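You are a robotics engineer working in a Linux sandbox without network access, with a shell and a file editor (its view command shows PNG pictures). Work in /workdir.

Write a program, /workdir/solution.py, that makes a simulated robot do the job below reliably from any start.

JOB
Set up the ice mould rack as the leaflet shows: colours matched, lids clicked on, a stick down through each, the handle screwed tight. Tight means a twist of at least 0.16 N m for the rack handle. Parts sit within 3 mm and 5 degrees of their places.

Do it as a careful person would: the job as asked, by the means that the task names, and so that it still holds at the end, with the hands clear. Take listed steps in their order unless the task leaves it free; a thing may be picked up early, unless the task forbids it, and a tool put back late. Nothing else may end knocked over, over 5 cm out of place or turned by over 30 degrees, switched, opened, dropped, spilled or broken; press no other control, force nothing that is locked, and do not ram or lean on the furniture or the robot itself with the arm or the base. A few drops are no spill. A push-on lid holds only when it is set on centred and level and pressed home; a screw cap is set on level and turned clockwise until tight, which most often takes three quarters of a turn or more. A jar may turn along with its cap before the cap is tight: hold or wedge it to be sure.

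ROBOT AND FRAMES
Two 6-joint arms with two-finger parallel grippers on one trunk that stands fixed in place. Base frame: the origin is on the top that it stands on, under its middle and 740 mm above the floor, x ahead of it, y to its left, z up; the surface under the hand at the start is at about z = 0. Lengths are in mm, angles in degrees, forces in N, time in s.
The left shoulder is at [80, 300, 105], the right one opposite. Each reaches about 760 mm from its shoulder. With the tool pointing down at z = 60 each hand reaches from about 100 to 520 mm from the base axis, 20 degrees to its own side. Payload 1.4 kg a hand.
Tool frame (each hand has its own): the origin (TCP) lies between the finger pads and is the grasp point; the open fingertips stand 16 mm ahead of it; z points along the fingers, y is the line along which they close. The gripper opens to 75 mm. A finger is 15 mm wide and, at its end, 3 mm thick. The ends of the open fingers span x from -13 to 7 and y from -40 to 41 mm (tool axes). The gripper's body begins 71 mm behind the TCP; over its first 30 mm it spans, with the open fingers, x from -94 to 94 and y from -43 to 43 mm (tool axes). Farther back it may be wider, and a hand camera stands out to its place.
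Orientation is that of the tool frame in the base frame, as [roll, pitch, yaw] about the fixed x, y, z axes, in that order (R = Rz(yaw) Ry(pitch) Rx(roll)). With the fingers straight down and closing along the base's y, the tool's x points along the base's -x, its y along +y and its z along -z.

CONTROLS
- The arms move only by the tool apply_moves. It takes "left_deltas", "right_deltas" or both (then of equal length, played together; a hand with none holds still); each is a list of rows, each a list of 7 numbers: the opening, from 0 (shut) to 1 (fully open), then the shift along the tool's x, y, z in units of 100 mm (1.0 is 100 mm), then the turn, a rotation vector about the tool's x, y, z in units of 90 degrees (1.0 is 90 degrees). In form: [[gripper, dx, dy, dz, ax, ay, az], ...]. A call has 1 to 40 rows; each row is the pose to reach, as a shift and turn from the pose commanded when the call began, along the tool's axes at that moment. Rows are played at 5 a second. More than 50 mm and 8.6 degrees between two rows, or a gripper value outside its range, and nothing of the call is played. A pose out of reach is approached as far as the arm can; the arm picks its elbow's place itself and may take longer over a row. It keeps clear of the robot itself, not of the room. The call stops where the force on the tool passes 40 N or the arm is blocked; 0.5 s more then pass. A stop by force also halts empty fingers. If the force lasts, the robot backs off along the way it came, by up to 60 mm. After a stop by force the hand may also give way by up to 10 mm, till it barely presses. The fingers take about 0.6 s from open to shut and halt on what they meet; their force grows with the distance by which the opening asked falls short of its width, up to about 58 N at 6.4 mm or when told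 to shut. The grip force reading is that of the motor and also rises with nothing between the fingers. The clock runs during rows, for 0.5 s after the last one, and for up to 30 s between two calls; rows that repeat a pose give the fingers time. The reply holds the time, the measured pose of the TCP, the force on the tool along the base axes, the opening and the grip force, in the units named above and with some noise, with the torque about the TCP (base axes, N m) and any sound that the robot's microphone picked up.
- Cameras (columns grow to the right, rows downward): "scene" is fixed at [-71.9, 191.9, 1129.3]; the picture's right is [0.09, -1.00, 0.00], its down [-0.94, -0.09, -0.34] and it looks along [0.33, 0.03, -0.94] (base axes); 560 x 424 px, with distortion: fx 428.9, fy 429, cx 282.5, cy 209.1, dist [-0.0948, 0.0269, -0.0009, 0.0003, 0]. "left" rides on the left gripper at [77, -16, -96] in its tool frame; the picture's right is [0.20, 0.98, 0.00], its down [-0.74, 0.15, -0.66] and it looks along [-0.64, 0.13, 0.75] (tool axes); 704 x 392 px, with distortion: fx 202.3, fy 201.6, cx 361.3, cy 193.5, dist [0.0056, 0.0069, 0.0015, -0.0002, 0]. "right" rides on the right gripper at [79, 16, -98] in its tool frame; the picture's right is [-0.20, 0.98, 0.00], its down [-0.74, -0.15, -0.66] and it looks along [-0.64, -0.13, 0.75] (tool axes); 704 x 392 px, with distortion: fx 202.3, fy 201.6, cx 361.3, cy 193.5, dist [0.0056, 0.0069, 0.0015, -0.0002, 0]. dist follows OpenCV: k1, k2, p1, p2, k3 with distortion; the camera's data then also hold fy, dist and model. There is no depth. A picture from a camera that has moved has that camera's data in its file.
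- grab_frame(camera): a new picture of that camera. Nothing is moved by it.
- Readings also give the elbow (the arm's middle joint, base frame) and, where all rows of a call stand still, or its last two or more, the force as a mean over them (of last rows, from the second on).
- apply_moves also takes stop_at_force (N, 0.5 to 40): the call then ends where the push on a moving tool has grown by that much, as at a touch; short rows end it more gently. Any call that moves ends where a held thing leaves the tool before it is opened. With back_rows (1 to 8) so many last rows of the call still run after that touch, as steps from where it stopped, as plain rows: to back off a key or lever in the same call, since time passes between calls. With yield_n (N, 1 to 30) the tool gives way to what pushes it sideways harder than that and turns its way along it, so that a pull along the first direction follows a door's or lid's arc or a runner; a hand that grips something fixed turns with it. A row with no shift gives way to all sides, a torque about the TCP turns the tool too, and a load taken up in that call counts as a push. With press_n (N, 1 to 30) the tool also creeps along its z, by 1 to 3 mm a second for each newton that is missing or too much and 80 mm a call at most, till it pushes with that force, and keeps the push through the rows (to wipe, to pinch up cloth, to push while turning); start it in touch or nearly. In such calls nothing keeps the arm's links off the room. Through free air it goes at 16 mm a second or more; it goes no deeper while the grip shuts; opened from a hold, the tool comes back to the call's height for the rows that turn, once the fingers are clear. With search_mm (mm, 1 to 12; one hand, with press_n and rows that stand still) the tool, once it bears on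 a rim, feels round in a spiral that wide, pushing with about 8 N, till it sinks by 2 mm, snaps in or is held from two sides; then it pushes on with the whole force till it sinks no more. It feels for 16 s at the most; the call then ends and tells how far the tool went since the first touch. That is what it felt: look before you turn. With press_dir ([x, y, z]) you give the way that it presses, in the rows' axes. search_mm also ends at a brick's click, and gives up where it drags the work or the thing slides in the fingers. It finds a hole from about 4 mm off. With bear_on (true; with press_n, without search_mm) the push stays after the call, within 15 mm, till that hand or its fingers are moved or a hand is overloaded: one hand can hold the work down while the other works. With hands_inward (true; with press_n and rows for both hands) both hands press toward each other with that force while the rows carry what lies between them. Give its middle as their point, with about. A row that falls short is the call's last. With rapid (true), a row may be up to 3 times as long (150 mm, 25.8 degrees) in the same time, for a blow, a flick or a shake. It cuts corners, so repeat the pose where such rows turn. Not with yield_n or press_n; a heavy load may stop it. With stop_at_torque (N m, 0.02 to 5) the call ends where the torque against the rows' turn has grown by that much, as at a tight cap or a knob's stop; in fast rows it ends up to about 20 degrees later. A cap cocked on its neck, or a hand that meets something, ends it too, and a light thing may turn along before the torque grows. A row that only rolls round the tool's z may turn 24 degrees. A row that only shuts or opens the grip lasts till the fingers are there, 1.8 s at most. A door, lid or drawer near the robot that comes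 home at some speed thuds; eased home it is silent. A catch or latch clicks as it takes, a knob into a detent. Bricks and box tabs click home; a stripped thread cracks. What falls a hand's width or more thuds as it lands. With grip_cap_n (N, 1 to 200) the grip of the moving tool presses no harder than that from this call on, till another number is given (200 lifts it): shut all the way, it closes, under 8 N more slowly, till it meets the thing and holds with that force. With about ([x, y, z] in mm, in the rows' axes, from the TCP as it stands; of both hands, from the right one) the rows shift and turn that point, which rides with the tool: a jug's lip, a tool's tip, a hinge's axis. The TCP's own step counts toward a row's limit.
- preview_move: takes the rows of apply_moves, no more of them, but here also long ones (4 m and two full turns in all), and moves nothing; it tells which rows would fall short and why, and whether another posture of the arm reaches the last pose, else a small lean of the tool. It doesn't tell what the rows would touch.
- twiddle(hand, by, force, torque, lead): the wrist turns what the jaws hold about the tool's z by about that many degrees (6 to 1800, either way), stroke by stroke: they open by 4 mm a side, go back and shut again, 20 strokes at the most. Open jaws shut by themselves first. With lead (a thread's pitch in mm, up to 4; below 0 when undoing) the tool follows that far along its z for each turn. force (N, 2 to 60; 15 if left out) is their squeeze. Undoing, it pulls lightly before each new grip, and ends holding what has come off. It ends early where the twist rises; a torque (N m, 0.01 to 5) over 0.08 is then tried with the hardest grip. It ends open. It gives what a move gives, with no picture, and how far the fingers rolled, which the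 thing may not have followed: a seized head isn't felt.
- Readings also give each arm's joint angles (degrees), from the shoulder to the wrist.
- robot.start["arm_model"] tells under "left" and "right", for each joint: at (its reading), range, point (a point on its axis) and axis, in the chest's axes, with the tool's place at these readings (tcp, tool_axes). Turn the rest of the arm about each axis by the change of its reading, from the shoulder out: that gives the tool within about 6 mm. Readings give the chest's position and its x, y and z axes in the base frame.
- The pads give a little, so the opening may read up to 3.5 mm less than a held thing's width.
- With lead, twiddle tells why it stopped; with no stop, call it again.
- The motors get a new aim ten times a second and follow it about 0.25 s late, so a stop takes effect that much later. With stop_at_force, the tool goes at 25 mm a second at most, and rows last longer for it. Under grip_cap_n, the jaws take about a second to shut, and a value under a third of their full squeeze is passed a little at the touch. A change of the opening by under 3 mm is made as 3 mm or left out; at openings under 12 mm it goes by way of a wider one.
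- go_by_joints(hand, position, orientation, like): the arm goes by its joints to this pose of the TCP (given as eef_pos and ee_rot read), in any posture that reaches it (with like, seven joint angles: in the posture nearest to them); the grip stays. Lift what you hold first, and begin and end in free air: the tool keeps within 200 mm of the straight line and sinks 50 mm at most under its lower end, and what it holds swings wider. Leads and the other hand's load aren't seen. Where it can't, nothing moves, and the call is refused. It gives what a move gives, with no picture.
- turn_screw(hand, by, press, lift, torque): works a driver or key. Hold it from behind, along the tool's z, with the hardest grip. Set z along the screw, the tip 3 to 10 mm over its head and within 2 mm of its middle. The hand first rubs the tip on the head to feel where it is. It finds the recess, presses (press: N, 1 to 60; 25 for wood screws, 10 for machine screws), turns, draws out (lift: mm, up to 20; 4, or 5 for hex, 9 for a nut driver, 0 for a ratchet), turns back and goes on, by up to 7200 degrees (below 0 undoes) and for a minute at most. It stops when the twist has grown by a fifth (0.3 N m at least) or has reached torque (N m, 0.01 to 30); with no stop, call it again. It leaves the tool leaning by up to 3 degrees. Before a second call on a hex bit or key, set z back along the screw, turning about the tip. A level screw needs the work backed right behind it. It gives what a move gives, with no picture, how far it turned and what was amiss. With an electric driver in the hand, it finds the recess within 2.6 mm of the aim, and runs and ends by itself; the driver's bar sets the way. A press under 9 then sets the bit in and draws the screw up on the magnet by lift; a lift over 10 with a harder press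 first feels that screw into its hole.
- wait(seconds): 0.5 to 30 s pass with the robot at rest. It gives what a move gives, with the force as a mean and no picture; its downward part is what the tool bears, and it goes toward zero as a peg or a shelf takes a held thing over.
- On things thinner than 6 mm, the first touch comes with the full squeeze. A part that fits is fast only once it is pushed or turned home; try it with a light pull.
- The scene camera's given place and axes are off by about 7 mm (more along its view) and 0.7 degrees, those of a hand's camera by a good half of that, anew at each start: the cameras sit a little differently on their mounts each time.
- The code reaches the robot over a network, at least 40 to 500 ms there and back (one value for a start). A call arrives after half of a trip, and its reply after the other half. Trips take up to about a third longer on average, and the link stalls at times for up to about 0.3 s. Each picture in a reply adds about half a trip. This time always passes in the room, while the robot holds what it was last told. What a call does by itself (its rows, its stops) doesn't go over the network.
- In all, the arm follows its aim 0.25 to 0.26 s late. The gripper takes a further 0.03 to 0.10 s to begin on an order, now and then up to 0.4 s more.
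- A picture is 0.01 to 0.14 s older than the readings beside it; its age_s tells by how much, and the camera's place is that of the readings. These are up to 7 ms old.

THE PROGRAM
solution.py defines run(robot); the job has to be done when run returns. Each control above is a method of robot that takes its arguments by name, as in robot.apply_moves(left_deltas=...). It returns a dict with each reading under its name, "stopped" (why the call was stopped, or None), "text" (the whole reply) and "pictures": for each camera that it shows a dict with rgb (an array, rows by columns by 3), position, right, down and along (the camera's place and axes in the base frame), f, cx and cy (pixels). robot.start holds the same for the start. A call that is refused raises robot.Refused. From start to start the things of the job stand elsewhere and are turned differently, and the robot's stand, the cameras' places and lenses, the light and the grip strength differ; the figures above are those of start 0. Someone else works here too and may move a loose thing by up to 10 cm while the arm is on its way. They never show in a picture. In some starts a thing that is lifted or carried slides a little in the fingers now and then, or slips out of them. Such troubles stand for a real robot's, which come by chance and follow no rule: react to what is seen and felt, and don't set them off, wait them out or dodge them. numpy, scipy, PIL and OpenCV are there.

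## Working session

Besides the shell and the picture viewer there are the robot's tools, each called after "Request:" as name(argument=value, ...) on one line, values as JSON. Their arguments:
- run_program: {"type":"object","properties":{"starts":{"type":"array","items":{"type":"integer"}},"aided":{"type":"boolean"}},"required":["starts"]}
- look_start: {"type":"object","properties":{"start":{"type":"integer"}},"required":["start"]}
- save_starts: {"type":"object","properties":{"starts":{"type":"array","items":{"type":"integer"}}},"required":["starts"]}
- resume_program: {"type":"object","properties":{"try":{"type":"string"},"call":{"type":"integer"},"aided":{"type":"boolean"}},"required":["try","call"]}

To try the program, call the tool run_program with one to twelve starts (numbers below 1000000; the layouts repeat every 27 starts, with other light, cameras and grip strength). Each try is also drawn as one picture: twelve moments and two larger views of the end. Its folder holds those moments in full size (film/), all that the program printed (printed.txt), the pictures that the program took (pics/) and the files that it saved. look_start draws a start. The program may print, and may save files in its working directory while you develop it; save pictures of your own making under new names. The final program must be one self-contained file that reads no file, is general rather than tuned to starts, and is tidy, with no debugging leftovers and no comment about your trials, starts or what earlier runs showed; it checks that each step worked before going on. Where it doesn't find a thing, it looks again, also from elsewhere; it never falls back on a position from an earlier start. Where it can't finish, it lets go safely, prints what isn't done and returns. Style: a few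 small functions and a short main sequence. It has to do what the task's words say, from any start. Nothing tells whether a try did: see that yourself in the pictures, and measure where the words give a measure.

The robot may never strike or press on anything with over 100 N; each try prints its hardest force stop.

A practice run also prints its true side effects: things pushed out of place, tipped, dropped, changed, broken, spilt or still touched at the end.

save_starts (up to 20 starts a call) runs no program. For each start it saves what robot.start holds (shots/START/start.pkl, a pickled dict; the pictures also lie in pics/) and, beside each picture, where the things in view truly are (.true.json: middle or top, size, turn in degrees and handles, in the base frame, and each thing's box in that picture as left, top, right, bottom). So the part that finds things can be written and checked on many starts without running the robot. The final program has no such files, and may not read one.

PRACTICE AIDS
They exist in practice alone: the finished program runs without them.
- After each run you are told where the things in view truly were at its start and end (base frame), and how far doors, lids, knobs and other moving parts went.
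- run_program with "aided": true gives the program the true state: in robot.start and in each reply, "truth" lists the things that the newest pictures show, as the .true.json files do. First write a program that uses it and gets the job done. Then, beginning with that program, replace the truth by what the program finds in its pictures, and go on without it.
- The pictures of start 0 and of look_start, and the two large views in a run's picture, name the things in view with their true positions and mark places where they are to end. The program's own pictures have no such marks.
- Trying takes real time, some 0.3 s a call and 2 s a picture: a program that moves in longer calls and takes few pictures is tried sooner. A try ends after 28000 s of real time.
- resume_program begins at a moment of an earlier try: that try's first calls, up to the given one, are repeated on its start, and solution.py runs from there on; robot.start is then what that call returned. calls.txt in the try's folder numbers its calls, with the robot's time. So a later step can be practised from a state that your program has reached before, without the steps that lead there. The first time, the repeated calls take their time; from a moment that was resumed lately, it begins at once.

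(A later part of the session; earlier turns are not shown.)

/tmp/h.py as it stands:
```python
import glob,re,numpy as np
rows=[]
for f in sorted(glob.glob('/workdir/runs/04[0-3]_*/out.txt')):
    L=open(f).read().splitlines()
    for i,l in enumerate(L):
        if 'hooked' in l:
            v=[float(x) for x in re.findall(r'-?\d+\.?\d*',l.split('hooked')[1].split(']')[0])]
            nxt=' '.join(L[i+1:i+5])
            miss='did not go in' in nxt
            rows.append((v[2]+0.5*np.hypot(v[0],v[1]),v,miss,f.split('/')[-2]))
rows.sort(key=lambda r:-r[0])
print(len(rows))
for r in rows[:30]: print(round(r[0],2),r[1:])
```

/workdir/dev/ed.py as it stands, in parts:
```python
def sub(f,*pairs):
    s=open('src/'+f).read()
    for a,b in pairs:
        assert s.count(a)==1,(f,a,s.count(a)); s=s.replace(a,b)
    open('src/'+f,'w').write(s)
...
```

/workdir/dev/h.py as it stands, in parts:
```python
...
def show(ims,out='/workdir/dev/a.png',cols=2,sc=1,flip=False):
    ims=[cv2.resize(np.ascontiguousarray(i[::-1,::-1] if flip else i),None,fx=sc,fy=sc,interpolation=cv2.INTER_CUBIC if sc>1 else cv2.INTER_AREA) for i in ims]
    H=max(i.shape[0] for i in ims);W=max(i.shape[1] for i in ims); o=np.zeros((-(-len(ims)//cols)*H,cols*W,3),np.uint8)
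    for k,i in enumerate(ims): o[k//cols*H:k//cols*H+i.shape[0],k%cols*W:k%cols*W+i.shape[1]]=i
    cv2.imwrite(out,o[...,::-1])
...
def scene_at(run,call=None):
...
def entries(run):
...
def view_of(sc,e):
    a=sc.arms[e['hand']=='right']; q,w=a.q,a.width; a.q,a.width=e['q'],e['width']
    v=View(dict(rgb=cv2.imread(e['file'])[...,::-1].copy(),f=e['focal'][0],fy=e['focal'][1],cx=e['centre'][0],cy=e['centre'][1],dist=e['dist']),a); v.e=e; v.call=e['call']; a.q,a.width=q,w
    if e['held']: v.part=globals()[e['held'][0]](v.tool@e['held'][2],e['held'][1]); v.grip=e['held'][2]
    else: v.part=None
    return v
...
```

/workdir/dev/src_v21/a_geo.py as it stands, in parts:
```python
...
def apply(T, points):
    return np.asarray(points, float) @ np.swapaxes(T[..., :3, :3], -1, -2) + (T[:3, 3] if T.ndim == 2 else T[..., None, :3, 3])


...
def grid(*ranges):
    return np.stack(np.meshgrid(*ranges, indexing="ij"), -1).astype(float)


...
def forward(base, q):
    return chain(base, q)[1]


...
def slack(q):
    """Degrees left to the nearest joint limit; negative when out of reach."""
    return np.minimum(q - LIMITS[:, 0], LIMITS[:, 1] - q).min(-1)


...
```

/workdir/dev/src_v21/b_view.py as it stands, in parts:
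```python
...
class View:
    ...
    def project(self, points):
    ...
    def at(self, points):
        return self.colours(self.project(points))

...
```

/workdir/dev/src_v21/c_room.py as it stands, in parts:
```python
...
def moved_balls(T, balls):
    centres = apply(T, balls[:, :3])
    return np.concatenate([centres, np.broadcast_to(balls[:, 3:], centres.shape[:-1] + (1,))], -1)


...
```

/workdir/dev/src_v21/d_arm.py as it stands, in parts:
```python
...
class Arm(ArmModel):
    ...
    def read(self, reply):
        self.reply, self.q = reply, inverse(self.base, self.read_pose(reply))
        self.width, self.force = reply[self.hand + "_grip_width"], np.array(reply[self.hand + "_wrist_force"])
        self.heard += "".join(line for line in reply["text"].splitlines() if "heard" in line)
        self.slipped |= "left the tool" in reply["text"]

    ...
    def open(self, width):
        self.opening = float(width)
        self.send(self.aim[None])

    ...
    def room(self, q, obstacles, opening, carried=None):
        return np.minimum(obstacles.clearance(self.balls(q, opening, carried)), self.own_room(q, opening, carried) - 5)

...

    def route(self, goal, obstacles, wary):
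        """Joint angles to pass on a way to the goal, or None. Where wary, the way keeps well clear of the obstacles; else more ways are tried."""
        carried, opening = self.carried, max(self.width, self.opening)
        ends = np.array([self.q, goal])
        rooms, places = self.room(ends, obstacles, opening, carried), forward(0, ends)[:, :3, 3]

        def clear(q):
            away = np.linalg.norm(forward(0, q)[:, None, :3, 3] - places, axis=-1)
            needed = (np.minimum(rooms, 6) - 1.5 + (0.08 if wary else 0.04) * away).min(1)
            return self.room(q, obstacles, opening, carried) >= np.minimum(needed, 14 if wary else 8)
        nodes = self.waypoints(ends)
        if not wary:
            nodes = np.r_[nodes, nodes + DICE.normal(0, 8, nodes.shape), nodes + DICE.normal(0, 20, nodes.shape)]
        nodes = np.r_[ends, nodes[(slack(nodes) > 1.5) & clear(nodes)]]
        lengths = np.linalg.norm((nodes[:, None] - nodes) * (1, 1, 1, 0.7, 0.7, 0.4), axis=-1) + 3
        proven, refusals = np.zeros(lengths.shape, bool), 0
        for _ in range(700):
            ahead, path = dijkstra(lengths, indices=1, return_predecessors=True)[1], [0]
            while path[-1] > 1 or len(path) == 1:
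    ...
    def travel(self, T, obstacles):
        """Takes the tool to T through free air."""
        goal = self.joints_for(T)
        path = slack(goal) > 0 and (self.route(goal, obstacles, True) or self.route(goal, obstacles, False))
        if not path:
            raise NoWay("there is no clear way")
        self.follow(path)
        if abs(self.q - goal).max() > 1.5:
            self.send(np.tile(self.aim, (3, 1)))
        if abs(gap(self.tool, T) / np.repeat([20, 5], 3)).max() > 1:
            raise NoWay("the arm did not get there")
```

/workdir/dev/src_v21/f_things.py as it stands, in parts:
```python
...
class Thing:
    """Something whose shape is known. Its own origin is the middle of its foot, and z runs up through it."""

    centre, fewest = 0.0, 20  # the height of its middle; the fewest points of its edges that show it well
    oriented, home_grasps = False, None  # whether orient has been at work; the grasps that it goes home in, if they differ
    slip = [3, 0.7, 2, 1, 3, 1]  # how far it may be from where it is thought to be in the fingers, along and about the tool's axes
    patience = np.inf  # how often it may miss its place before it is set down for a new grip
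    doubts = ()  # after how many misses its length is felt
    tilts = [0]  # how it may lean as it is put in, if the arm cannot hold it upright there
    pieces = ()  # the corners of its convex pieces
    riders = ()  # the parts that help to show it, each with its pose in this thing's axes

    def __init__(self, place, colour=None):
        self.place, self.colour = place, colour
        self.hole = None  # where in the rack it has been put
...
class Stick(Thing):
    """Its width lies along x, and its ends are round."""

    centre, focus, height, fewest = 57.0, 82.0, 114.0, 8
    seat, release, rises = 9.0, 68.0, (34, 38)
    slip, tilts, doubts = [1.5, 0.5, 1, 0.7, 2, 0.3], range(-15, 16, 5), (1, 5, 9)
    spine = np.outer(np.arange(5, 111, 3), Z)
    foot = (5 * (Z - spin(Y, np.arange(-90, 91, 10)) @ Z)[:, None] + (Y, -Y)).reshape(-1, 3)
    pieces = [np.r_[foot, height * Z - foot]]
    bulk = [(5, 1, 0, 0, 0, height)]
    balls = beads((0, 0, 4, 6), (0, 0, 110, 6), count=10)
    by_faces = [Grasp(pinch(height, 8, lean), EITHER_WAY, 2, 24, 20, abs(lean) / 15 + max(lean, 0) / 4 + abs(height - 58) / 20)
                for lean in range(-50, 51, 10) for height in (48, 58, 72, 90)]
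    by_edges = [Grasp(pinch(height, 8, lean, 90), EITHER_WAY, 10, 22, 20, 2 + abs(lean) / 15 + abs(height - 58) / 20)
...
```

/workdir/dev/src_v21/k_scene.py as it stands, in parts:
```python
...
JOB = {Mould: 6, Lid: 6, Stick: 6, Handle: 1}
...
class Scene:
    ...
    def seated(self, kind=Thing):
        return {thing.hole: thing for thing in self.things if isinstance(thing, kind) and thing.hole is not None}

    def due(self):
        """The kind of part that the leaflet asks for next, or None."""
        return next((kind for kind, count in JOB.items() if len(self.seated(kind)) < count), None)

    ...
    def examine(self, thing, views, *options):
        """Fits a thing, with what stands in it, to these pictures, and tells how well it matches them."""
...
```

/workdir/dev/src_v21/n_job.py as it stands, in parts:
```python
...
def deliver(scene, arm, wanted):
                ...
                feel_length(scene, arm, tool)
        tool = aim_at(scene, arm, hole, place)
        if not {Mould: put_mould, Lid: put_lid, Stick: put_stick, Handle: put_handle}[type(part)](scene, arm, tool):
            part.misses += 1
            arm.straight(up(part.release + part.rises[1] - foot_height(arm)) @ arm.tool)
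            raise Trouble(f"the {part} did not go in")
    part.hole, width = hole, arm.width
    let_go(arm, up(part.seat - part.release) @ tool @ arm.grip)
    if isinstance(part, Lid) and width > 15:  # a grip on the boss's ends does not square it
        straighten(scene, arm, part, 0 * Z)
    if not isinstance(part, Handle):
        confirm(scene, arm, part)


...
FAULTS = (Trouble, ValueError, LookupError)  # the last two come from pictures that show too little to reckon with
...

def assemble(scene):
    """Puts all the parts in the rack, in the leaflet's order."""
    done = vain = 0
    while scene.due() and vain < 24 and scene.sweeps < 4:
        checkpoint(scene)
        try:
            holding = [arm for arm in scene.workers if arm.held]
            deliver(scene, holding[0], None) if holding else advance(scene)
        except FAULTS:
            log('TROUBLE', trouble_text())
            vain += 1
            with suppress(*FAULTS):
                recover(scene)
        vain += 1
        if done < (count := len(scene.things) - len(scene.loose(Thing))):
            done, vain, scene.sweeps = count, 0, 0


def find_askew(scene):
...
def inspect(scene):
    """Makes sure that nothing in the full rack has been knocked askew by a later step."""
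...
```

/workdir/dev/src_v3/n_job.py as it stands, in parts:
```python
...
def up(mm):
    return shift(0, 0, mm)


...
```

View /workdir/dev/a.png

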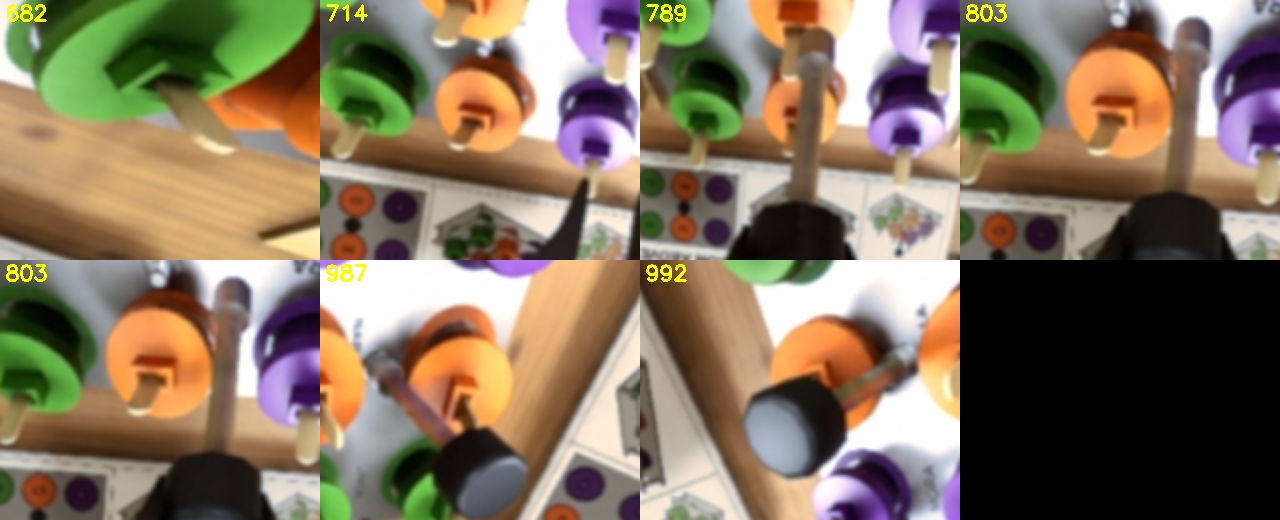

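```bash
cd /workdir/runs; awk '/strokes/{n++} n>=1' 058_start305/out.txt | head -32 | cut -c1-150; grep -E "^(80[3-9]|81[0-9]|82[0-9]|83[0-2]) " 058_start305/moves.txt | cut -c1-130; grep -E "^(97[5-9]|98[0-9]|99[0-2]) " 058_start305/moves.txt | cut -c1-130; ls 058_start305/film
```

```text
[811 1130 96] strokes 50 134
[819 1139 96] turn 88 0.08 0.05 [-1.5 -0.9 -1.2] [-1.3 -1.3  6.4] 30.60
[835 1161 96] turn 232 0.04 0.11 [-1.5 -2.2 -0.7] [-2.4 -2.5  6. ] 30.20
[851 1183 96] turn 376 0.08 0.11 [-1.5 -2.2 -1.2] [-4.7 -2.8  5. ] 30.20
[867 1205 96] turn 520 0.04 -0.23 [-1.9 -2.5 -1.1] [-0.6 -2.3  7.6] 30.10
[883 1226 96] turn 664 0.05 -0.22 [-1.4 -2.3 -1.5] [-4.3 -2.1  4.6] 30.10
[899 1248 96] turn 808 0.06 -0.19 [-1.6 -2.6 -1.2] [-3.2 -2.1  5.3] 30.10
[915 1270 97] turn 952 0.02 0.55 [-1.9 -1.8 -1. ] [-1.6 -0.2  5.2] 29.90
[931 1292 97] turn 1096 0.07 0.34 [-1.7 -2.9 -1.5] [-2.  -2.3  6.1] 29.90
[947 1314 97] turn 1240 0.06 0.31 [-1.6 -3.  -2.1] [-0.1 -1.2  7.8] 29.90
[963 1336 97] turn 1384 0.07 -0.01 [-1.6 -2.6 -2.4] [-2.  -1.7  5.2] 29.90
[970 1348 97] turn 1420 0.21 1.05 [ 1.3  0.1 -1.5] [-0.5 -3.5  8.5] 29.90
[972 1350 97] turn 1424 0.25 1.37 [ 1.2  0.  -1.3] [ 0.6 -0.9  5. ] 29.90
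[973 1351 97] turn 1426 0.23 1.66 [ 1.3 -0.3 -1.3] [ 0.4 -1.3  4.4] 29.90
[974 1352 97] turn 1428 0.24 1.08 [ 1.2 -0.2 -1.3] [ 0.7 -2.6  8.4] 29.90
[975 1352 97] turn 1430 0.23 1.70 [ 1.2 -0.3 -1.3] [ 1.2 -1.   6.5] 29.90
[976 1353 97] turn 1432 0.19 1.89 [ 1.2 -0.4 -1.2] [-0.2 -1.7  5.6] 29.90
[977 1354 97] turn 1434 0.24 1.73 [ 1.2 -0.4 -1.3] [ 1.3 -1.5  9.2] 29.90
[978 1355 97] turn 1436 0.24 1.95 [ 1.2 -0.4 -1.2] [ 0.1 -0.7  4.5] 29.90
[979 1356 97] turn 1438 0.30 1.70 [ 1.3 -0.5 -1.3] [-0.5 -2.3  5.9] 29.90
[980 1356 97] turn 1440 0.30 1.88 [ 1.3 -0.6 -1.2] [-0.3 -1.5  3.9] 29.90
[981 1357 97] turn 1442 0.45 2.59 [ 1.1 -0.6 -1.2] [ 0.9 -2.8  8.1] 29.90
[992 1376 98] inspect 3 3 0.87 0.86 [-0.6 -0.8  1.3 -0.3  0.5  0. ]
[992 1376 98]    tip off 0.58
[992 1376 98] inspect 5 3 0.79 0.79 [-0.1 -1.4  1.4 -0.4 -0.4 -0. ]
[992 1376 98]    tip off 1.18
[992 1376 98] inspect 0 3 0.95 0.94 [-0.7 -1.8  1.8  0.3 -0.6 -0. ]
[992 1376 98]    tip off 2.29
[992 1376 98] inspect 2 3 0.51 0.79 [ 2.  -8.3  2.8 21.7  3.1 -0. ]
[992 1376 98]    tip off 25.29
[992 1376 98] inspect 1 3 0.86 0.87 [ 0.2  1.   1.6  0.4 -1.1  0. ]
[992 1376 98]    tip off 0.91
804 l 3 [285.3 247.9 186. ] q [ 13.6 -19.8   0.  107.5  68.1  92.1   4.9] F [-2.4  1.  -2.5] w 30.4
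805 l 3 [285.  248.3 186.7] q [ 13.6 -20.    0.  107.5  68.1  92.2   4.8] F [-0.7 -0.1 -0.7] w 30.4
806 l 3 [285.9 248.6 186. ] q [ 13.7 -20.2   0.  107.8  67.7  92.5   4.9] F [ 1.4 -0.3  1.9] w 30.4
807 l 1 [285.  248.5 180.4] q [ 13.6 -20.5   0.  109.3  66.8  92.3   4.7] F [ 0.8 -1.6  0.4] w 30.4
808 l 1 [286.4 249.3 175.6] q [ 13.4 -20.6   0.  110.5  65.5  92.3   4.6] F [ 0.4 -1.4  0.8] w 30.4
809 l 1 [287.2 249.1 171.3] q [ 13.4 -20.9   0.  111.8  64.3  92.4   4.7] F [1.  0.  1.3] w 30.4
810 l 1 [286.1 248.9 165.5] q [ 13.4 -21.4   0.  113.5  63.1  92.1   4.5] F [ 1.  -2.3  1.8] w 30.4
811 l 1 [286.  248.7 165.3] q [ 13.4 -22.    0.  114.   62.6  92.1   4.5] F [-0.4  0.   5.6] w 30.6
812 l 3 [285.5 248.2 164.7] q [ 12.  -21.    0.  113.3  63.5  86.8  -7.2] F [-2.  -2.   8.1] w 30.4
813 l 2 [285.4 247.8 164.7] q [ 10.7 -20.1   0.  112.5  64.9  81.6 -19.7] F [-2.4 -1.2  6.2] w 30.4
814 l 2 [285.3 247.7 164.5] q [  9.3 -19.    0.  111.6  67.   76.7 -32.3] F [-2.4 -1.3  7.1] w 30.4
815 l 2 [285.2 247.5 164. ] q [  8.1 -17.    0.  109.9  70.5  72.4 -46. ] F [-2.6 -2.3  4.8] w 30.4
816 l 2 [284.9 247.3 163.7] q [  7.4 -14.8   0.  108.1  74.5  69.3 -59.2] F [-2.7 -1.   4.2] w 30.6
817 l 2 [284.3 247.  163.7] q [  6.7 -12.4   0.  106.1  79.2  67.  -72.8] F [-2.9 -2.8  4.8] w 30.6
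818 l 2 [283.9 246.8 163.4] q [  6.5  -9.8   0.  104.   83.9  66.1 -85.3] F [-4.2 -1.3  3.2] w 30.6
819 l 1 [283.7 247.3 163.4] q [  6.4  -8.9   0.  103.2  85.6  65.9 -90. ] F [-1.3 -1.3  6.4] w 30.6
820 l 1 [283.4 246.6 164.2] q [  6.4  -9.    0.  103.1  85.7  65.7 -90. ] F [-2.  -1.1 -3.2] w 30.6
821 l 1 [283.4 246.5 164.2] q [  6.4  -9.    0.  103.1  85.7  65.7 -90. ] F [-0.7 -1.  -0.7] w 45.5
822 l 25 [286.7 249.3 165.9] q [ 18.9 -13.8   0.  106.8  76.3 112.   64.4] F [-1.3  2.6 -2.6] w 45.5
823 l 3 [286.  250.3 165.9] q [ 19.  -13.8   0.  106.8  76.7 112.4  64.8] F [-1.8  0.8  0.2] w 30.2
824 l 2 [285.9 250.6 165.3] q [ 18.1 -16.5   0.  109.3  71.8 109.5  50.9] F [ 1.3 -3.2  8.9] w 30.2
825 l 2 [286.1 249.9 165.5] q [ 17.3 -18.5   0.  111.   68.2 105.9  38.3] F [ 1.9 -1.7  8.9] w 30.2
826 l 2 [287.1 249.3 165.4] q [ 15.9 -19.9   0.  112.2  65.4 101.   25.1] F [-0.3 -2.7  7.1] w 30.2
827 l 2 [287.  249.  165.5] q [ 14.5 -20.8   0.  113.   63.7  95.8  12.7] F [ 0.  -2.4  7.7] w 30.2
828 l 2 [286.8 248.2 165.5] q [ 13.2 -21.4   0.  113.5  62.9  90.7   1. ] F [ 1.7 -0.9  8.5] w 30.2
829 l 2 [287.1 247.7 165.2] q [ 11.6 -20.6   0.  112.9  63.7  84.9 -11.8] F [-0.8  0.3  7.8] w 30.2
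830 l 2 [286.6 247.3 165. ] q [ 10.1 -19.8   0.  112.2  65.3  79.6 -24.3] F [ 0.1 -2.3  9.8] w 30.2
831 l 2 [286.4 246.3 164.8] q [  9.  -18.1   0.  110.8  68.1  75.  -37.3] F [-2.6 -1.7  6.7] w 30.2
832 l 2 [285.9 246.1 164.6] q [  7.9 -16.4   0.  109.3  71.5  70.9 -50.2] F [-2.5 -2.7  7.7] w 30.2
975 l 1 [287. 249. 164.] q [ 14.7 -20.6   0.  113.1  63.8  97.2  16.4] F [ 1.2 -1.   6.5] w 29.9
976 l 1 [287.  248.9 164.1] q [ 14.5 -20.6   0.  113.1  63.7  96.4  14.7] F [-0.2 -1.7  5.6] w 29.9
977 l 1 [287.  248.9 164. ] q [ 14.2 -20.9   0.  113.4  63.3  95.4  12.4] F [ 1.3 -1.5  9.2] w 29.9
978 l 1 [287.1 248.8 164.1] q [ 14.  -20.9   0.  113.4  63.2  94.6  10.6] F [ 0.1 -0.7  4.5] w 29.9
979 l 1 [287.2 248.7 164. ] q [ 13.7 -20.9   0.  113.4  63.1  93.4   8.2] F [-0.5 -2.3  5.9] w 29.9
980 l 1 [287.2 248.6 164. ] q [ 13.5 -20.8   0.  113.4  63.1  92.7   6.4] F [-0.3 -1.5  3.9] w 29.9
981 l 1 [287.  248.6 164. ] q [ 13.1 -21.    0.  113.5  63.   91.8   5.1] F [ 0.9 -2.8  8.1] w 29.9
982 l 2 [287.8 248.3 164.6] q [ 13.2 -21.    0.  113.4  62.9  92.    5.2] F [-0.3 -0.3  0.6] w 29.9
983 l 1 [287.7 247.9 164.6] q [ 13.3 -21.    0.  113.4  62.9  92.    5.2] F [-0.6  0.6 -0.2] w 47.0
984 l 3 [290.7 247.7 192.8] q [ 13.2 -19.    0.  105.6  68.5  91.9   5.1] F [-0.3  0.7 -1.6] w 47.0
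985 l 3 [290.9 248.1 193.1] q [ 13.2 -18.8   0.  105.3  68.8  92.    5. ] F [-0.9  0.  -0.4] w 0.0
986 l 17 [226.4 236.3 181.5] q [ 42.6 -33.8   0.  118.3  75.3 101.  -52.1] F [0.8 0.4 1.7] w 0.0
989 l 14 [223.4 262.3 182. ] q [ 13.5 -41.2   0.  120.5  68.2  90.6   0.3] F [-0.1 -0.9  0.1] w 0.0
991 l 14 [238.6 283.9 179.8] q [-15.5 -33.1   0.  118.2  75.3  80.1  53.4] F [ 0.5 -0.6 -0.6] w 0.0
00_0s.png
01_40s.png
02_92s.png
03_161s.png
04_230s.png
05_323s.png
06_494s.png
07_680s.png
08_845s.png
09_995s.png
10_1234s.png
11_1412s.png
```

```bash
cd /workdir/dev; grep -n "^class Handle" -A62 src/f_things.py | cut -c1-200; grep -n "FINGER\b\|^BODY\|^CAMERA\|^GUARD" src/c_room.py src/a_geo.py | head
```

```text
311:class Handle(Thing):
312-    """A steel socket, a rod and a black knob, which counts as its middle."""
313-
314-    centre, focus, height = KNOB, 80.0, 116.0
315-    seat, release, rises, squeeze, tight = 50.0, 53.0, (30, 23), 30, False
316-    slip, doubts = [3, 0.7, 3, 1, 2, 1], (0, 3, 6, 9)
317-    pieces = [drum(15, 95, 116), drum(8, 0, 16), drum(5, 16, 95)]
318-    bulk = [(0, 0, 8, 5, 0, 95), (0, 0, 16, 16, 95, 116)]
319-    balls = np.r_[beads((0, 0, 6, 9), (0, 0, 88, 7), count=7), [(0, 0, KNOB, 19)]]
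320-    grasps = ([Grasp(pinch(KNOB, 8, lean), ANY_WAY, 31, 50, 45, abs(abs(lean) - 66) / 15) for lean in (-60, -70, -85, -100, 60, 72, 85, 100)]
321-              + [Grasp(pinch(height, 8 + abs(lean - 85) / 15, side * lean), ANY_WAY, 10, 24, 45, 9 + abs(lean - 85) / 30 + (65 - height) / 20)
322-                 for height in (65, 40) for lean in (70, 85, 100, 115, 130) for side in (-1, 1)])
323-    home_grasps = [Grasp(pinch(KNOB, 4, -22), ANY_WAY, 31, 50, 30)] * 2 + [NO_GRASP] * (len(grasps) - 2)
324-
325-    def holes(self):
326-        return [6]
327-
328-    def goes_home(self, grip, width):
329-        """It has to be held from above, with its socket in the camera's view."""
330-        return -38 < lean_of(grip) < -6
331-
332-    def rests(self, spot, azimuth):
333-        return [self.lying(None, spot + 16 * Z + spin(Z, yaw) @ (50 * X), yaw, 85).place for yaw in azimuth + np.array([-90, -45, 0, 45, 90])]
334-
335-    def freedom(self):
336-        return [20, 20, 0.3, 0.5, 0.5, 12] if self.oriented else [20, 20, 4, 3, 3, 12]
337-
338-    def orient(self, view):
339-        """Lays it on the table or on a board, whichever the picture shows round its knob."""
340-        knob = view.project(self.middle)
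341-        around = view.at(view.on_level(knob, 20) * (1, 1, 0) + circle(30, BOARD / 2))
342-        pale = np.nansum(view.tint(around, PALE)) / (np.nansum(view.woodiness(around)) + 1)
343-        self.place = self.lying(None, view.on_level(knob, 16 + BOARD * ramp(pale, 0.3, 0.7)), heading(self.place[:3, 2]), 85).place
344-        self.oriented = True
345-        self.refit([view], None, (5, 3, 2))
346-
347-    def silhouette(self, view, place, count):
348-        """With the far rim of the socket's shoulder, which shows against any background, while the socket's side mirrors that."""
349-        rim = outline(view, place, circle(8, 16), count // 2)
350-        far = rim[2] @ unit(np.subtract(*view.project(apply(place, [0 * Z, 16 * Z])))) > 0.2
351-        return [np.r_[outer, inner[far]] for outer, inner in zip(super().silhouette(view, place, count), rim)]
352-
353-    def support(self, view, place):
354-        """More where the socket's side is darker than its shoulder and than what lies beyond it."""
355-        facing = spin(Z, np.array([-30, 0, 30])) @ unit(apply(inv(place), view.eye) * (1, 1, 0))
356-        shoulder, side, beyond = (brightness(view.at(apply(place, radius * facing + z * Z))).mean() for radius, z in ((6.3, 16), (8, 8), (8, -6)))
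357-        return super().support(view, place) + 30 * np.nan_to_num(ramp(np.minimum(shoulder, beyond) / (side + 1), 0.95, 1.15))
358-
359-    def edges(self, view, place, reach):
360-        points, uv, normal = self.silhouette(view, place, 60)
361-        rod = (points[:, 2] > 17) & (points[:, 2] < 94)
362-        for some, feature in ((~rod, None), (rod, self.tinted(view))):
363-            yield edge_marks(view, points[some], uv[some], normal[some], reach, feature)
364-
365-    @staticmethod
366-    def rod_scores(view, places):
367-        """For each of these poses, how much of the rod is colder in colour than the wood to both sides of it; NaN if it is out of view."""
368-        axis = apply(places, np.outer(np.arange(36, 88, 5), Z))
369-        aside = 11 * unit(np.cross(axis - view.eye, places[..., None, :3, 2]))
370-        rod, flanks = view.at(axis), np.minimum(warmth(view.at(axis - aside)), warmth(view.at(axis + aside)))
371-        scores = ramp(greyness(rod), 0, 0.5) * ramp(flanks - np.maximum(warmth(rod), 0), 0.1, 0.35)
372-        seen = np.isfinite(scores).sum(-1)
373-        return np.where(seen > 5, np.nansum(scores, -1) / np.maximum(seen, 1), np.nan)
src/c_room.py:16:FINGER = np.vstack([beads((tip, 1.5, 14.5, 1.5), (waist, 4, -7, 4), (root, 14, -55, 13), count=4)
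src/c_room.py:19:BODY = np.vstack([beads((-79, y, -79, 21), (-13, y, -79, 21), count=3) for y in (-32, -11, 11, 32)]
src/c_room.py:21:CAMERA = beads((86, 17, -106, 32), (60, 14, -130, 20), (-5, 0, -135, 20), count=2)
src/c_room.py:25:GUARD = np.array([(1, 2, 5, 27), (-4, 15, -60, 33), (-43, 1, -58, 46),
```

```bash
cd /workdir/dev; cat > t162.py <<'EOF'
exec(open('h.py').read())
run,hole,c0,c1=sys.argv[1],*map(int,sys.argv[2:5])
sc=scene_at(run); lid=sc.seated(Lid)[hole]; seat=lid.place
sc.things=[t for t in sc.things if not isinstance(t,Handle)]
for e in entries(run):
    if not c0<=e['call']<=c1: continue
    v=view_of(sc,e); lid.place=seat; uv=v.project(lid.middle)
    if not (np.isfinite(uv).all() and 30<uv[0]<670 and 20<uv[1]<370): continue
    a=sc.examine(lid,[v],[1.5,1.5,2,1,1,0.01]); b=sc.examine(lid,[v],[6,6,1,6,6,0.01],(10,8,5,3,2))
    print(e['call'],e['held'] and e['held'][0],f'{a:.2f} {b:.2f}',(apply(lid.place,45*Z)-apply(seat,45*Z)).round(1),np.linalg.norm(v.eye-lid.middle).round())
EOF
python3 t162.py 058_start305 2 590 995; sed -n '/^\[632 /,/^\[682 /p' ../runs/058_start305/out.txt | grep -v truly | cut -c1-140
```

```text
597 None 0.92 0.91 [-0.8  2.2  1.5] 230.0
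602 None 0.00 0.00 [0. 0. 0.] 487.0
611 Stick 0.91 0.92 [-1.9  0.3  0. ] 269.0
613 Stick 0.88 0.88 [-2.3  0.9 -0.4] 297.0
632 None 0.94 0.94 [ 0.5 -0.7  0.2] 305.0
647 Stick 0.97 0.97 [-1.   0.4  0. ] 207.0
649 Stick 0.99 0.99 [0.  0.1 0.8] 163.0
654 Stick 0.35 0.83 [-24.2   1.6  -2. ] 204.0
695 Stick 0.46 0.82 [-23.3  -4.6  -4.6] 255.0
697 Stick 0.51 0.78 [-23.7  -5.5  -2.6] 269.0
714 None 0.52 0.76 [-23.8  -5.5  -3.9] 293.0
730 Handle 0.36 0.72 [-23.6  -9.2  -5.1] 319.0
753 None 0.25 0.28 [ 2.7 10.  -2.9] 411.0
789 Handle 0.41 0.40 [-20.   -3.5  -1.9] 322.0
803 Handle 0.57 0.86 [-22.9  -4.2  -3. ] 228.0
987 None 0.33 0.55 [-19.6  -6.   -4.1] 246.0
990 None 0.48 0.71 [-19.3  -2.1   0.1] 263.0
992 None 0.28 0.53 [-19.6  -2.8  -2. ] 238.0
[632 880 75] PLACED stick 5 [-0.1 -1.  -0.   0.1 -0.   0. ] 1.00 
[632 880 75] choose stick [390.4 -74.5  65. ] 0.01 left 9 4
[635 893 75] check stick [389.7 -69.6  65. ] 0.56 0.93
[635 893 76] choose stick [389.7 -69.6  65. ] 0.56 left 9 4
[637 897 76] hover stick [ 0.5 -1.   0.   0.2  0.   1.1] 0.76
[643 906 76] shut 1.40 2 [-0.5 -0.   0.6  0.2  0.1 -0.1] [-0.6 -0.2  0.3]
[644 907 76] drawn out 39.17 [-1.7  2.7 -1.2]
[647 914 76] rack [ 1.5 -1.   0.   0.   0.  -0.1] 0.78
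[647 914 76] deliver stick 4 [-15.9  -2.  104.8  65.8 -28.1  68.4]
[649 915 76] in hand [ 5.5 -0.8  0.9  0.9  7.3 -0.1] 1.00
[651 917 76] in hand [ 5.8 -0.8  0.9  0.9  7.6 -0.1] 1.00
[651 917 76] TROUBLE the stick may have slid in the fingers
[654 921 76] rack [ 0.3  0.5 -0.   0.  -0.  -0.2] 0.68
[654 921 76] deliver stick 4 [-15.8  -2.  104.8  65.9 -28.2  68.7]
[654 921 76] spare [19.9 18.7]
[658 926 77]    fed 101.50 [  0.4   0.4 101.9] [1.7 0.3 1.6]
[659 927 77]    fed 96.50 [-0.4 -0.3 97.1] [0.6 0.  0.7]
[660 928 77]    fed 91.50 [-0.3 -0.5 96. ] [0.  0.6 6.9]
[660 928 77] FELT stick 16.49 [0.  0.6 6.9]
[663 930 77] in hand [-0.1 -0.4  0.1  0.1  0.4  0. ] 1.00
[663 930 77] rack near [-0.3  0.6  0.  -0.   0.   0.8] 0.66
[663 930 77] slot [ 0.6  0.2 25.6] 0.50
[666 934 77]    fed 100.50 [ -1.4  -0.2 100.6] [ 2.7 -0.5  1. ]
[667 935 77]    fed 95.50 [-1.   1.  94.9] [-1.3  0.3  0.4]
[668 936 77]    fed 90.50 [-1.2 -1.  90.3] [1.3 0.9 1.5]
[669 936 77]    fed 85.50 [ 0.   0.1 85.3] [0.9 0.1 0.8]
[670 937 77]    fed 80.50 [ 0.8 -0.5 81.6] [0.3 0.6 1.1]
[671 938 77]    fed 75.50 [ 0.6  0.  76.8] [ 2.9 -1.   2.4]
[672 939 77]    fed 70.50 [ 0.1 -2.2 71. ] [1.2 0.2 0.9]
[675 943 77] slid 0.00
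[680 947 77] PLACED stick 4 [-0.   0.  -0.   0.2  0.  -0. ] 1.00 
[680 947 77] choose stick [389.    2.6  65. ] 0.01 left 65 1
[682 951 77] check stick [387.    1.8  65. ] 0.41 0.92
```

```bash
cd /workdir/dev; grep -h "FELT" ../runs/04[4-9]_*/out.txt ../runs/05*_*/out.txt | awk '{if ($6>3.5||$6<-3.5) print $5,$6}' | sort | tr '\n' ';'; echo; cat > t163.py <<'EOF'
exec(open('h.py').read())
run,hole,c0,c1=sys.argv[1],*map(int,sys.argv[2:5])
sc=scene_at(run); lid=sc.seated(Lid)[hole]; seat=lid.place; ims=[]
sc.things=[t for t in sc.things if not isinstance(t,(Handle,Stick))]
for e in entries(run):
    if not c0<=e['call']<=c1: continue
    v=view_of(sc,e); lid.place=seat; uv=v.project(lid.middle); d=np.linalg.norm(v.eye-lid.middle)
    if not (np.isfinite(uv).all() and 30<uv[0]<670 and 20<uv[1]<370) or d>260: continue
    lid.oriented=False; a=sc.examine(lid,[v],[2,2,1,1,1,0.01])
    if a<0.6: continue
    g=grid(np.arange(-20,20,0.25),np.arange(-20,20,0.25),[25.]); P=apply(lid.place,g.reshape(-1,3))
    im=np.nan_to_num(v.at(P)).reshape(160,160,3).clip(0,255).astype(np.uint8).copy()
    cv2.rectangle(im,(80-23,40),(80+23,120),(0,255,255),1); cv2.putText(im,str(e['call']),(3,14),0,0.5,(255,255,255),1); ims.append(im)
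print(len(ims)); show(ims[:32],cols=8)
EOF
python3 t163.py 058_start306 3 275 925; sed -n '/^\[565 /,/^\[599 /p' ../runs/058_start306/out.txt | grep -v truly | cut -c1-120
```

```text
handle -3.61;handle -3.67;handle -3.78;handle -4.36;handle -4.64;handle -4.91;handle -5.02;handle -5.36;handle -5.36;handle -5.43;stick -7.32;stick 16.49;stick 17.24;stick 3.57;stick 3.63;stick 3.71;stick 3.74;stick 3.89;stick 4.06;stick 4.07;stick 4.45;stick 5.09;stick 5.25;stick 5.55;stick 6.52;
27
[565 904 70] PLACED stick 5 [-0.1  0.3 -0.   0.1  0.  -0. ] 1.00 
[565 904 70] choose stick [393.  40.  65.] 0.01 left 65 3
[567 908 70] check stick [390.9  37.9  65. ] 0.41 0.89
[567 908 71] choose stick [390.9  37.9  65. ] 0.41 left 65 3
[569 912 71] hover stick [-0.4 -0.2 -0.   0.1 -0.2  0.1] 0.80
[572 916 71] shut 9.20 10 [-0.9 -0.8 -0.6  0.2 -0.1 -0.2] [ 0.8  0.5 -0.6]
[573 918 71] drawn out 36.15 [-4.7  4.6 -2.4]
[576 922 71] rack [-0.4  1.8  0.  -0.   0.   0.1] 0.78
[576 922 71] deliver stick 3 [-13.5 -18.5 116.8  71.4   1.5 -16.8]
[578 924 72] in hand [-1.1 -0.1 -0.2 -0.2 -1.4  0. ] 1.00
[578 924 72] rack near [ 0.3 -0.6  0.  -0.   0.  -0.2] 0.74
[578 924 72] slot [ 0.2  0.3 25.5] 0.24
[581 928 72]    fed 100.50 [  0.2  -0.5 101.4] [ 1.  -0.7  1.1]
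[582 929 72]    fed 95.50 [ 0.2  0.  96.6] [ 1.3 -1.5  1.1]
[583 930 72]    fed 90.50 [ 0.6  0.  91.7] [ 1.  -1.6  2.2]
[584 931 72]    fed 85.50 [ 0.1 -0.3 86.1] [ 1.3 -0.6  1.6]
[585 932 72]    fed 80.50 [-0.3  0.5 79.4] [0.7 0.2 0.1]
[586 933 72]    fed 75.50 [-0.   0.2 75.7] [ 0.1 -0.4  0.8]
[587 934 72]    fed 70.50 [-0.1  0.1 71. ] [ 1.7 -0.4  1. ]
[590 939 72] slid 0.70
[594 944 72] slid 0.00
[599 949 72] PLACED stick 3 [-1.9 -0.1 -0.   0.  -0.2  0. ] 1.00 
```

View /workdir/dev/a.png

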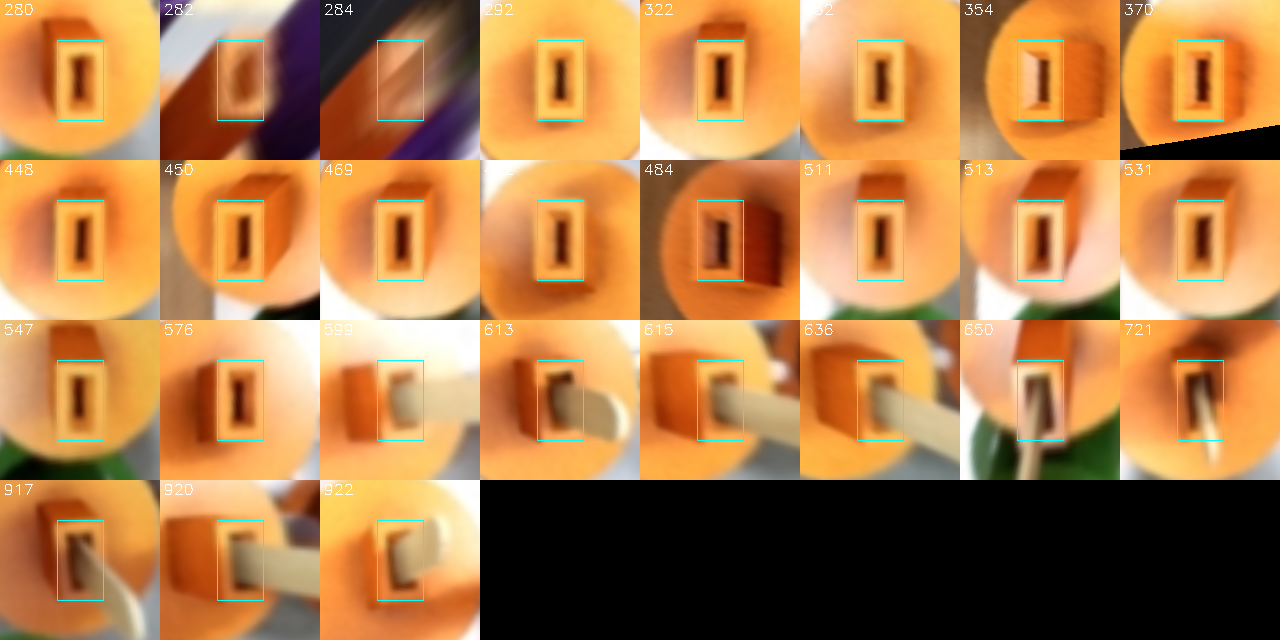

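```bash
cd /workdir/dev; cat > /tmp/e.py <<'EOF'
from ed import sub
sub('d_arm.py',
 ('''    def route(self, goal, obstacles, wary):
        """Joint angles to pass on a way to the goal, or None. Where wary, the way keeps well clear of the obstacles; else more ways are tried."""
        carried, opening = self.carried, max(self.width, self.opening)
        ends = np.array([self.q, goal])
        rooms, places = self.room(ends, obstacles, opening, carried), forward(0, ends)[:, :3, 3]

        def clear(q):
            away = np.linalg.norm(forward(0, q)[:, None, :3, 3] - places, axis=-1)
            needed = (np.minimum(rooms, 6) - 1.5 + (0.08 if wary else 0.04) * away).min(1)
            return self.room(q, obstacles, opening, carried) >= np.minimum(needed, 14 if wary else 8)
''','''    def clear_of(self, obstacles, ends, wary, slide):
        """A test of the postures on a way between two ends, which asks for less room near these, and for some if the held part slides down."""
        loads = [(self.carried, 14 if wary else 8)] + ([(moved_balls(self.grip @ up(-slide), self.held.balls), 3)] if slide else [])
        opening, places = max(self.width, self.opening), forward(0, ends)[:, :3, 3]
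        least = [np.minimum(self.room(ends, obstacles, opening, load), 6) - 1.5 for load, _ in loads]

        def clear(q):
            more = (0.08 if wary else 0.04) * np.linalg.norm(forward(0, q)[:, None, :3, 3] - places, axis=-1)
            return np.all([self.room(q, obstacles, opening, load) >= np.minimum((low + more).min(1), most) for (load, most), low in zip(loads, least)], 0)
        return clear

    def route(self, goal, obstacles, wary, slide=0):
        """Joint angles to pass on a way to the goal, or None. Where wary, the way keeps well clear of the obstacles; else more ways are tried."""
        ends = np.array([self.q, goal])
        clear = self.clear_of(obstacles, ends, wary, slide)
'''),
 ('''        path = slack(goal) > 0 and (self.route(goal, obstacles, True) or self.route(goal, obstacles, False))
''','''        cares = [(True, self.held.slide)] * bool(self.held and self.held.slide) + [(True, 0), (False, 0)] if False else None
'''))
sub('d_arm.py',
 ('''        cares = [(True, self.held.slide)] * bool(self.held and self.held.slide) + [(True, 0), (False, 0)] if False else None
''','''        slide = self.held and self.held.slide
        path = slack(goal) > 0 and (slide and self.route(goal, obstacles, True, slide) or self.route(goal, obstacles, True) or self.route(goal, obstacles, False))
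'''))
sub('f_things.py',
 ('''    patience = np.inf  #''','''    slide = 0  # how far it may slide down in the fingers without that being felt
    patience = np.inf  #'''),
 ('''    seat, release, rises = 9.0, 68.0, (34, 38)
''','''    seat, release, rises, slide = 9.0, 68.0, (34, 38), 18
'''))
sub('n_job.py',
 ('''    if isinstance(part, Lid) and width > 15:  # a grip on the boss's ends does not square it
''','''    if isinstance(part, Stick) or isinstance(part, Lid) and width > 15:  # a stick may turn as it slides down, and a lid in a grip on its boss's ends
'''),
 ('''def assemble(scene):
    """Puts all the parts in the rack, in the leaflet's order."""
    done = vain = 0
    while scene.due() and vain < 24 and scene.sweeps < 4:
''','''def assemble(scene, kind):
    """Puts all the parts of one kind in the rack. Tells whether they are in."""
    done = vain = 0
    while scene.due() is kind and vain < 24 and scene.sweeps < 4:
'''),
 ('''            done, vain, scene.sweeps = count, 0, 0
''','''            done, vain, scene.sweeps = count, 0, 0
    return scene.due() is not kind
'''),
 ('''        assemble(scene)
        if scene.due() is None:
            inspect(scene)
''','''        for kind in JOB:
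            if not assemble(scene, kind):
                break
            if kind in (Stick, Handle):
                with suppress(*FAULTS):
                    inspect(scene)
'''))
EOF
PYTHONPATH=. python3 /tmp/e.py; grep -n "\.slide\|def slide" src/*.py | cut -c1-170; sed -n '/^class Stick/,/^class Handle/p' src/f_things.py | tail -28 | cut -c1-200
```

```text
src/d_arm.py:240:        slide = self.held and self.held.slide
        """The picture's direction toward its foot, and how many pixels farther than that its strip runs; NaN if the strip has no clear end."""
        uv, normal, half = self.strip(view, place)
        down, beyond = unit(uv[0] - uv[3]), np.arange(-45, 20, 0.5)
        foot = ((view.project(apply(place, self.foot)) - uv[0]) @ down).max()
        strip = view.colours(uv[0] + np.outer(beyond + foot, down) + np.outer((0, -1, 1), (half[0] + 2.2) * normal[0])[:, None])
        seen = np.isfinite(strip).all((0, 2))
        if self.hole is not None or not seen[beyond < -8].any():
            return down, np.nan
        beyond, strip = beyond[seen], strip[:, seen]
        total = stands_out(strip, half[0, 0]).cumsum() - 0.004 * beyond ** 2
        end = beyond[total.argmax()] + 0.25
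        return down, end if total.max() > total[abs(beyond - end) > 3].max(initial=-9) + 1 else np.nan

    def edges(self, view, place, reach):
        """The strip along its middle line, and its foot where that strip ends."""
        uv, normal, half = self.strip(view, place)
        yield edge_marks(view, self.spine, uv, normal, reach, half=half)
        down, end = self.overhang(view, place)
        if np.isfinite(end):
            points, uv, normal = outline(view, place, self.foot, 120)
            tip = normal @ down > 0.75
            yield np.c_[points, uv + end * down, normal][tip], np.full(tip.sum(), 99.0)

    def search(self, view, places):
        """Its edges tell wide turns already."""


class Handle(Thing):
```

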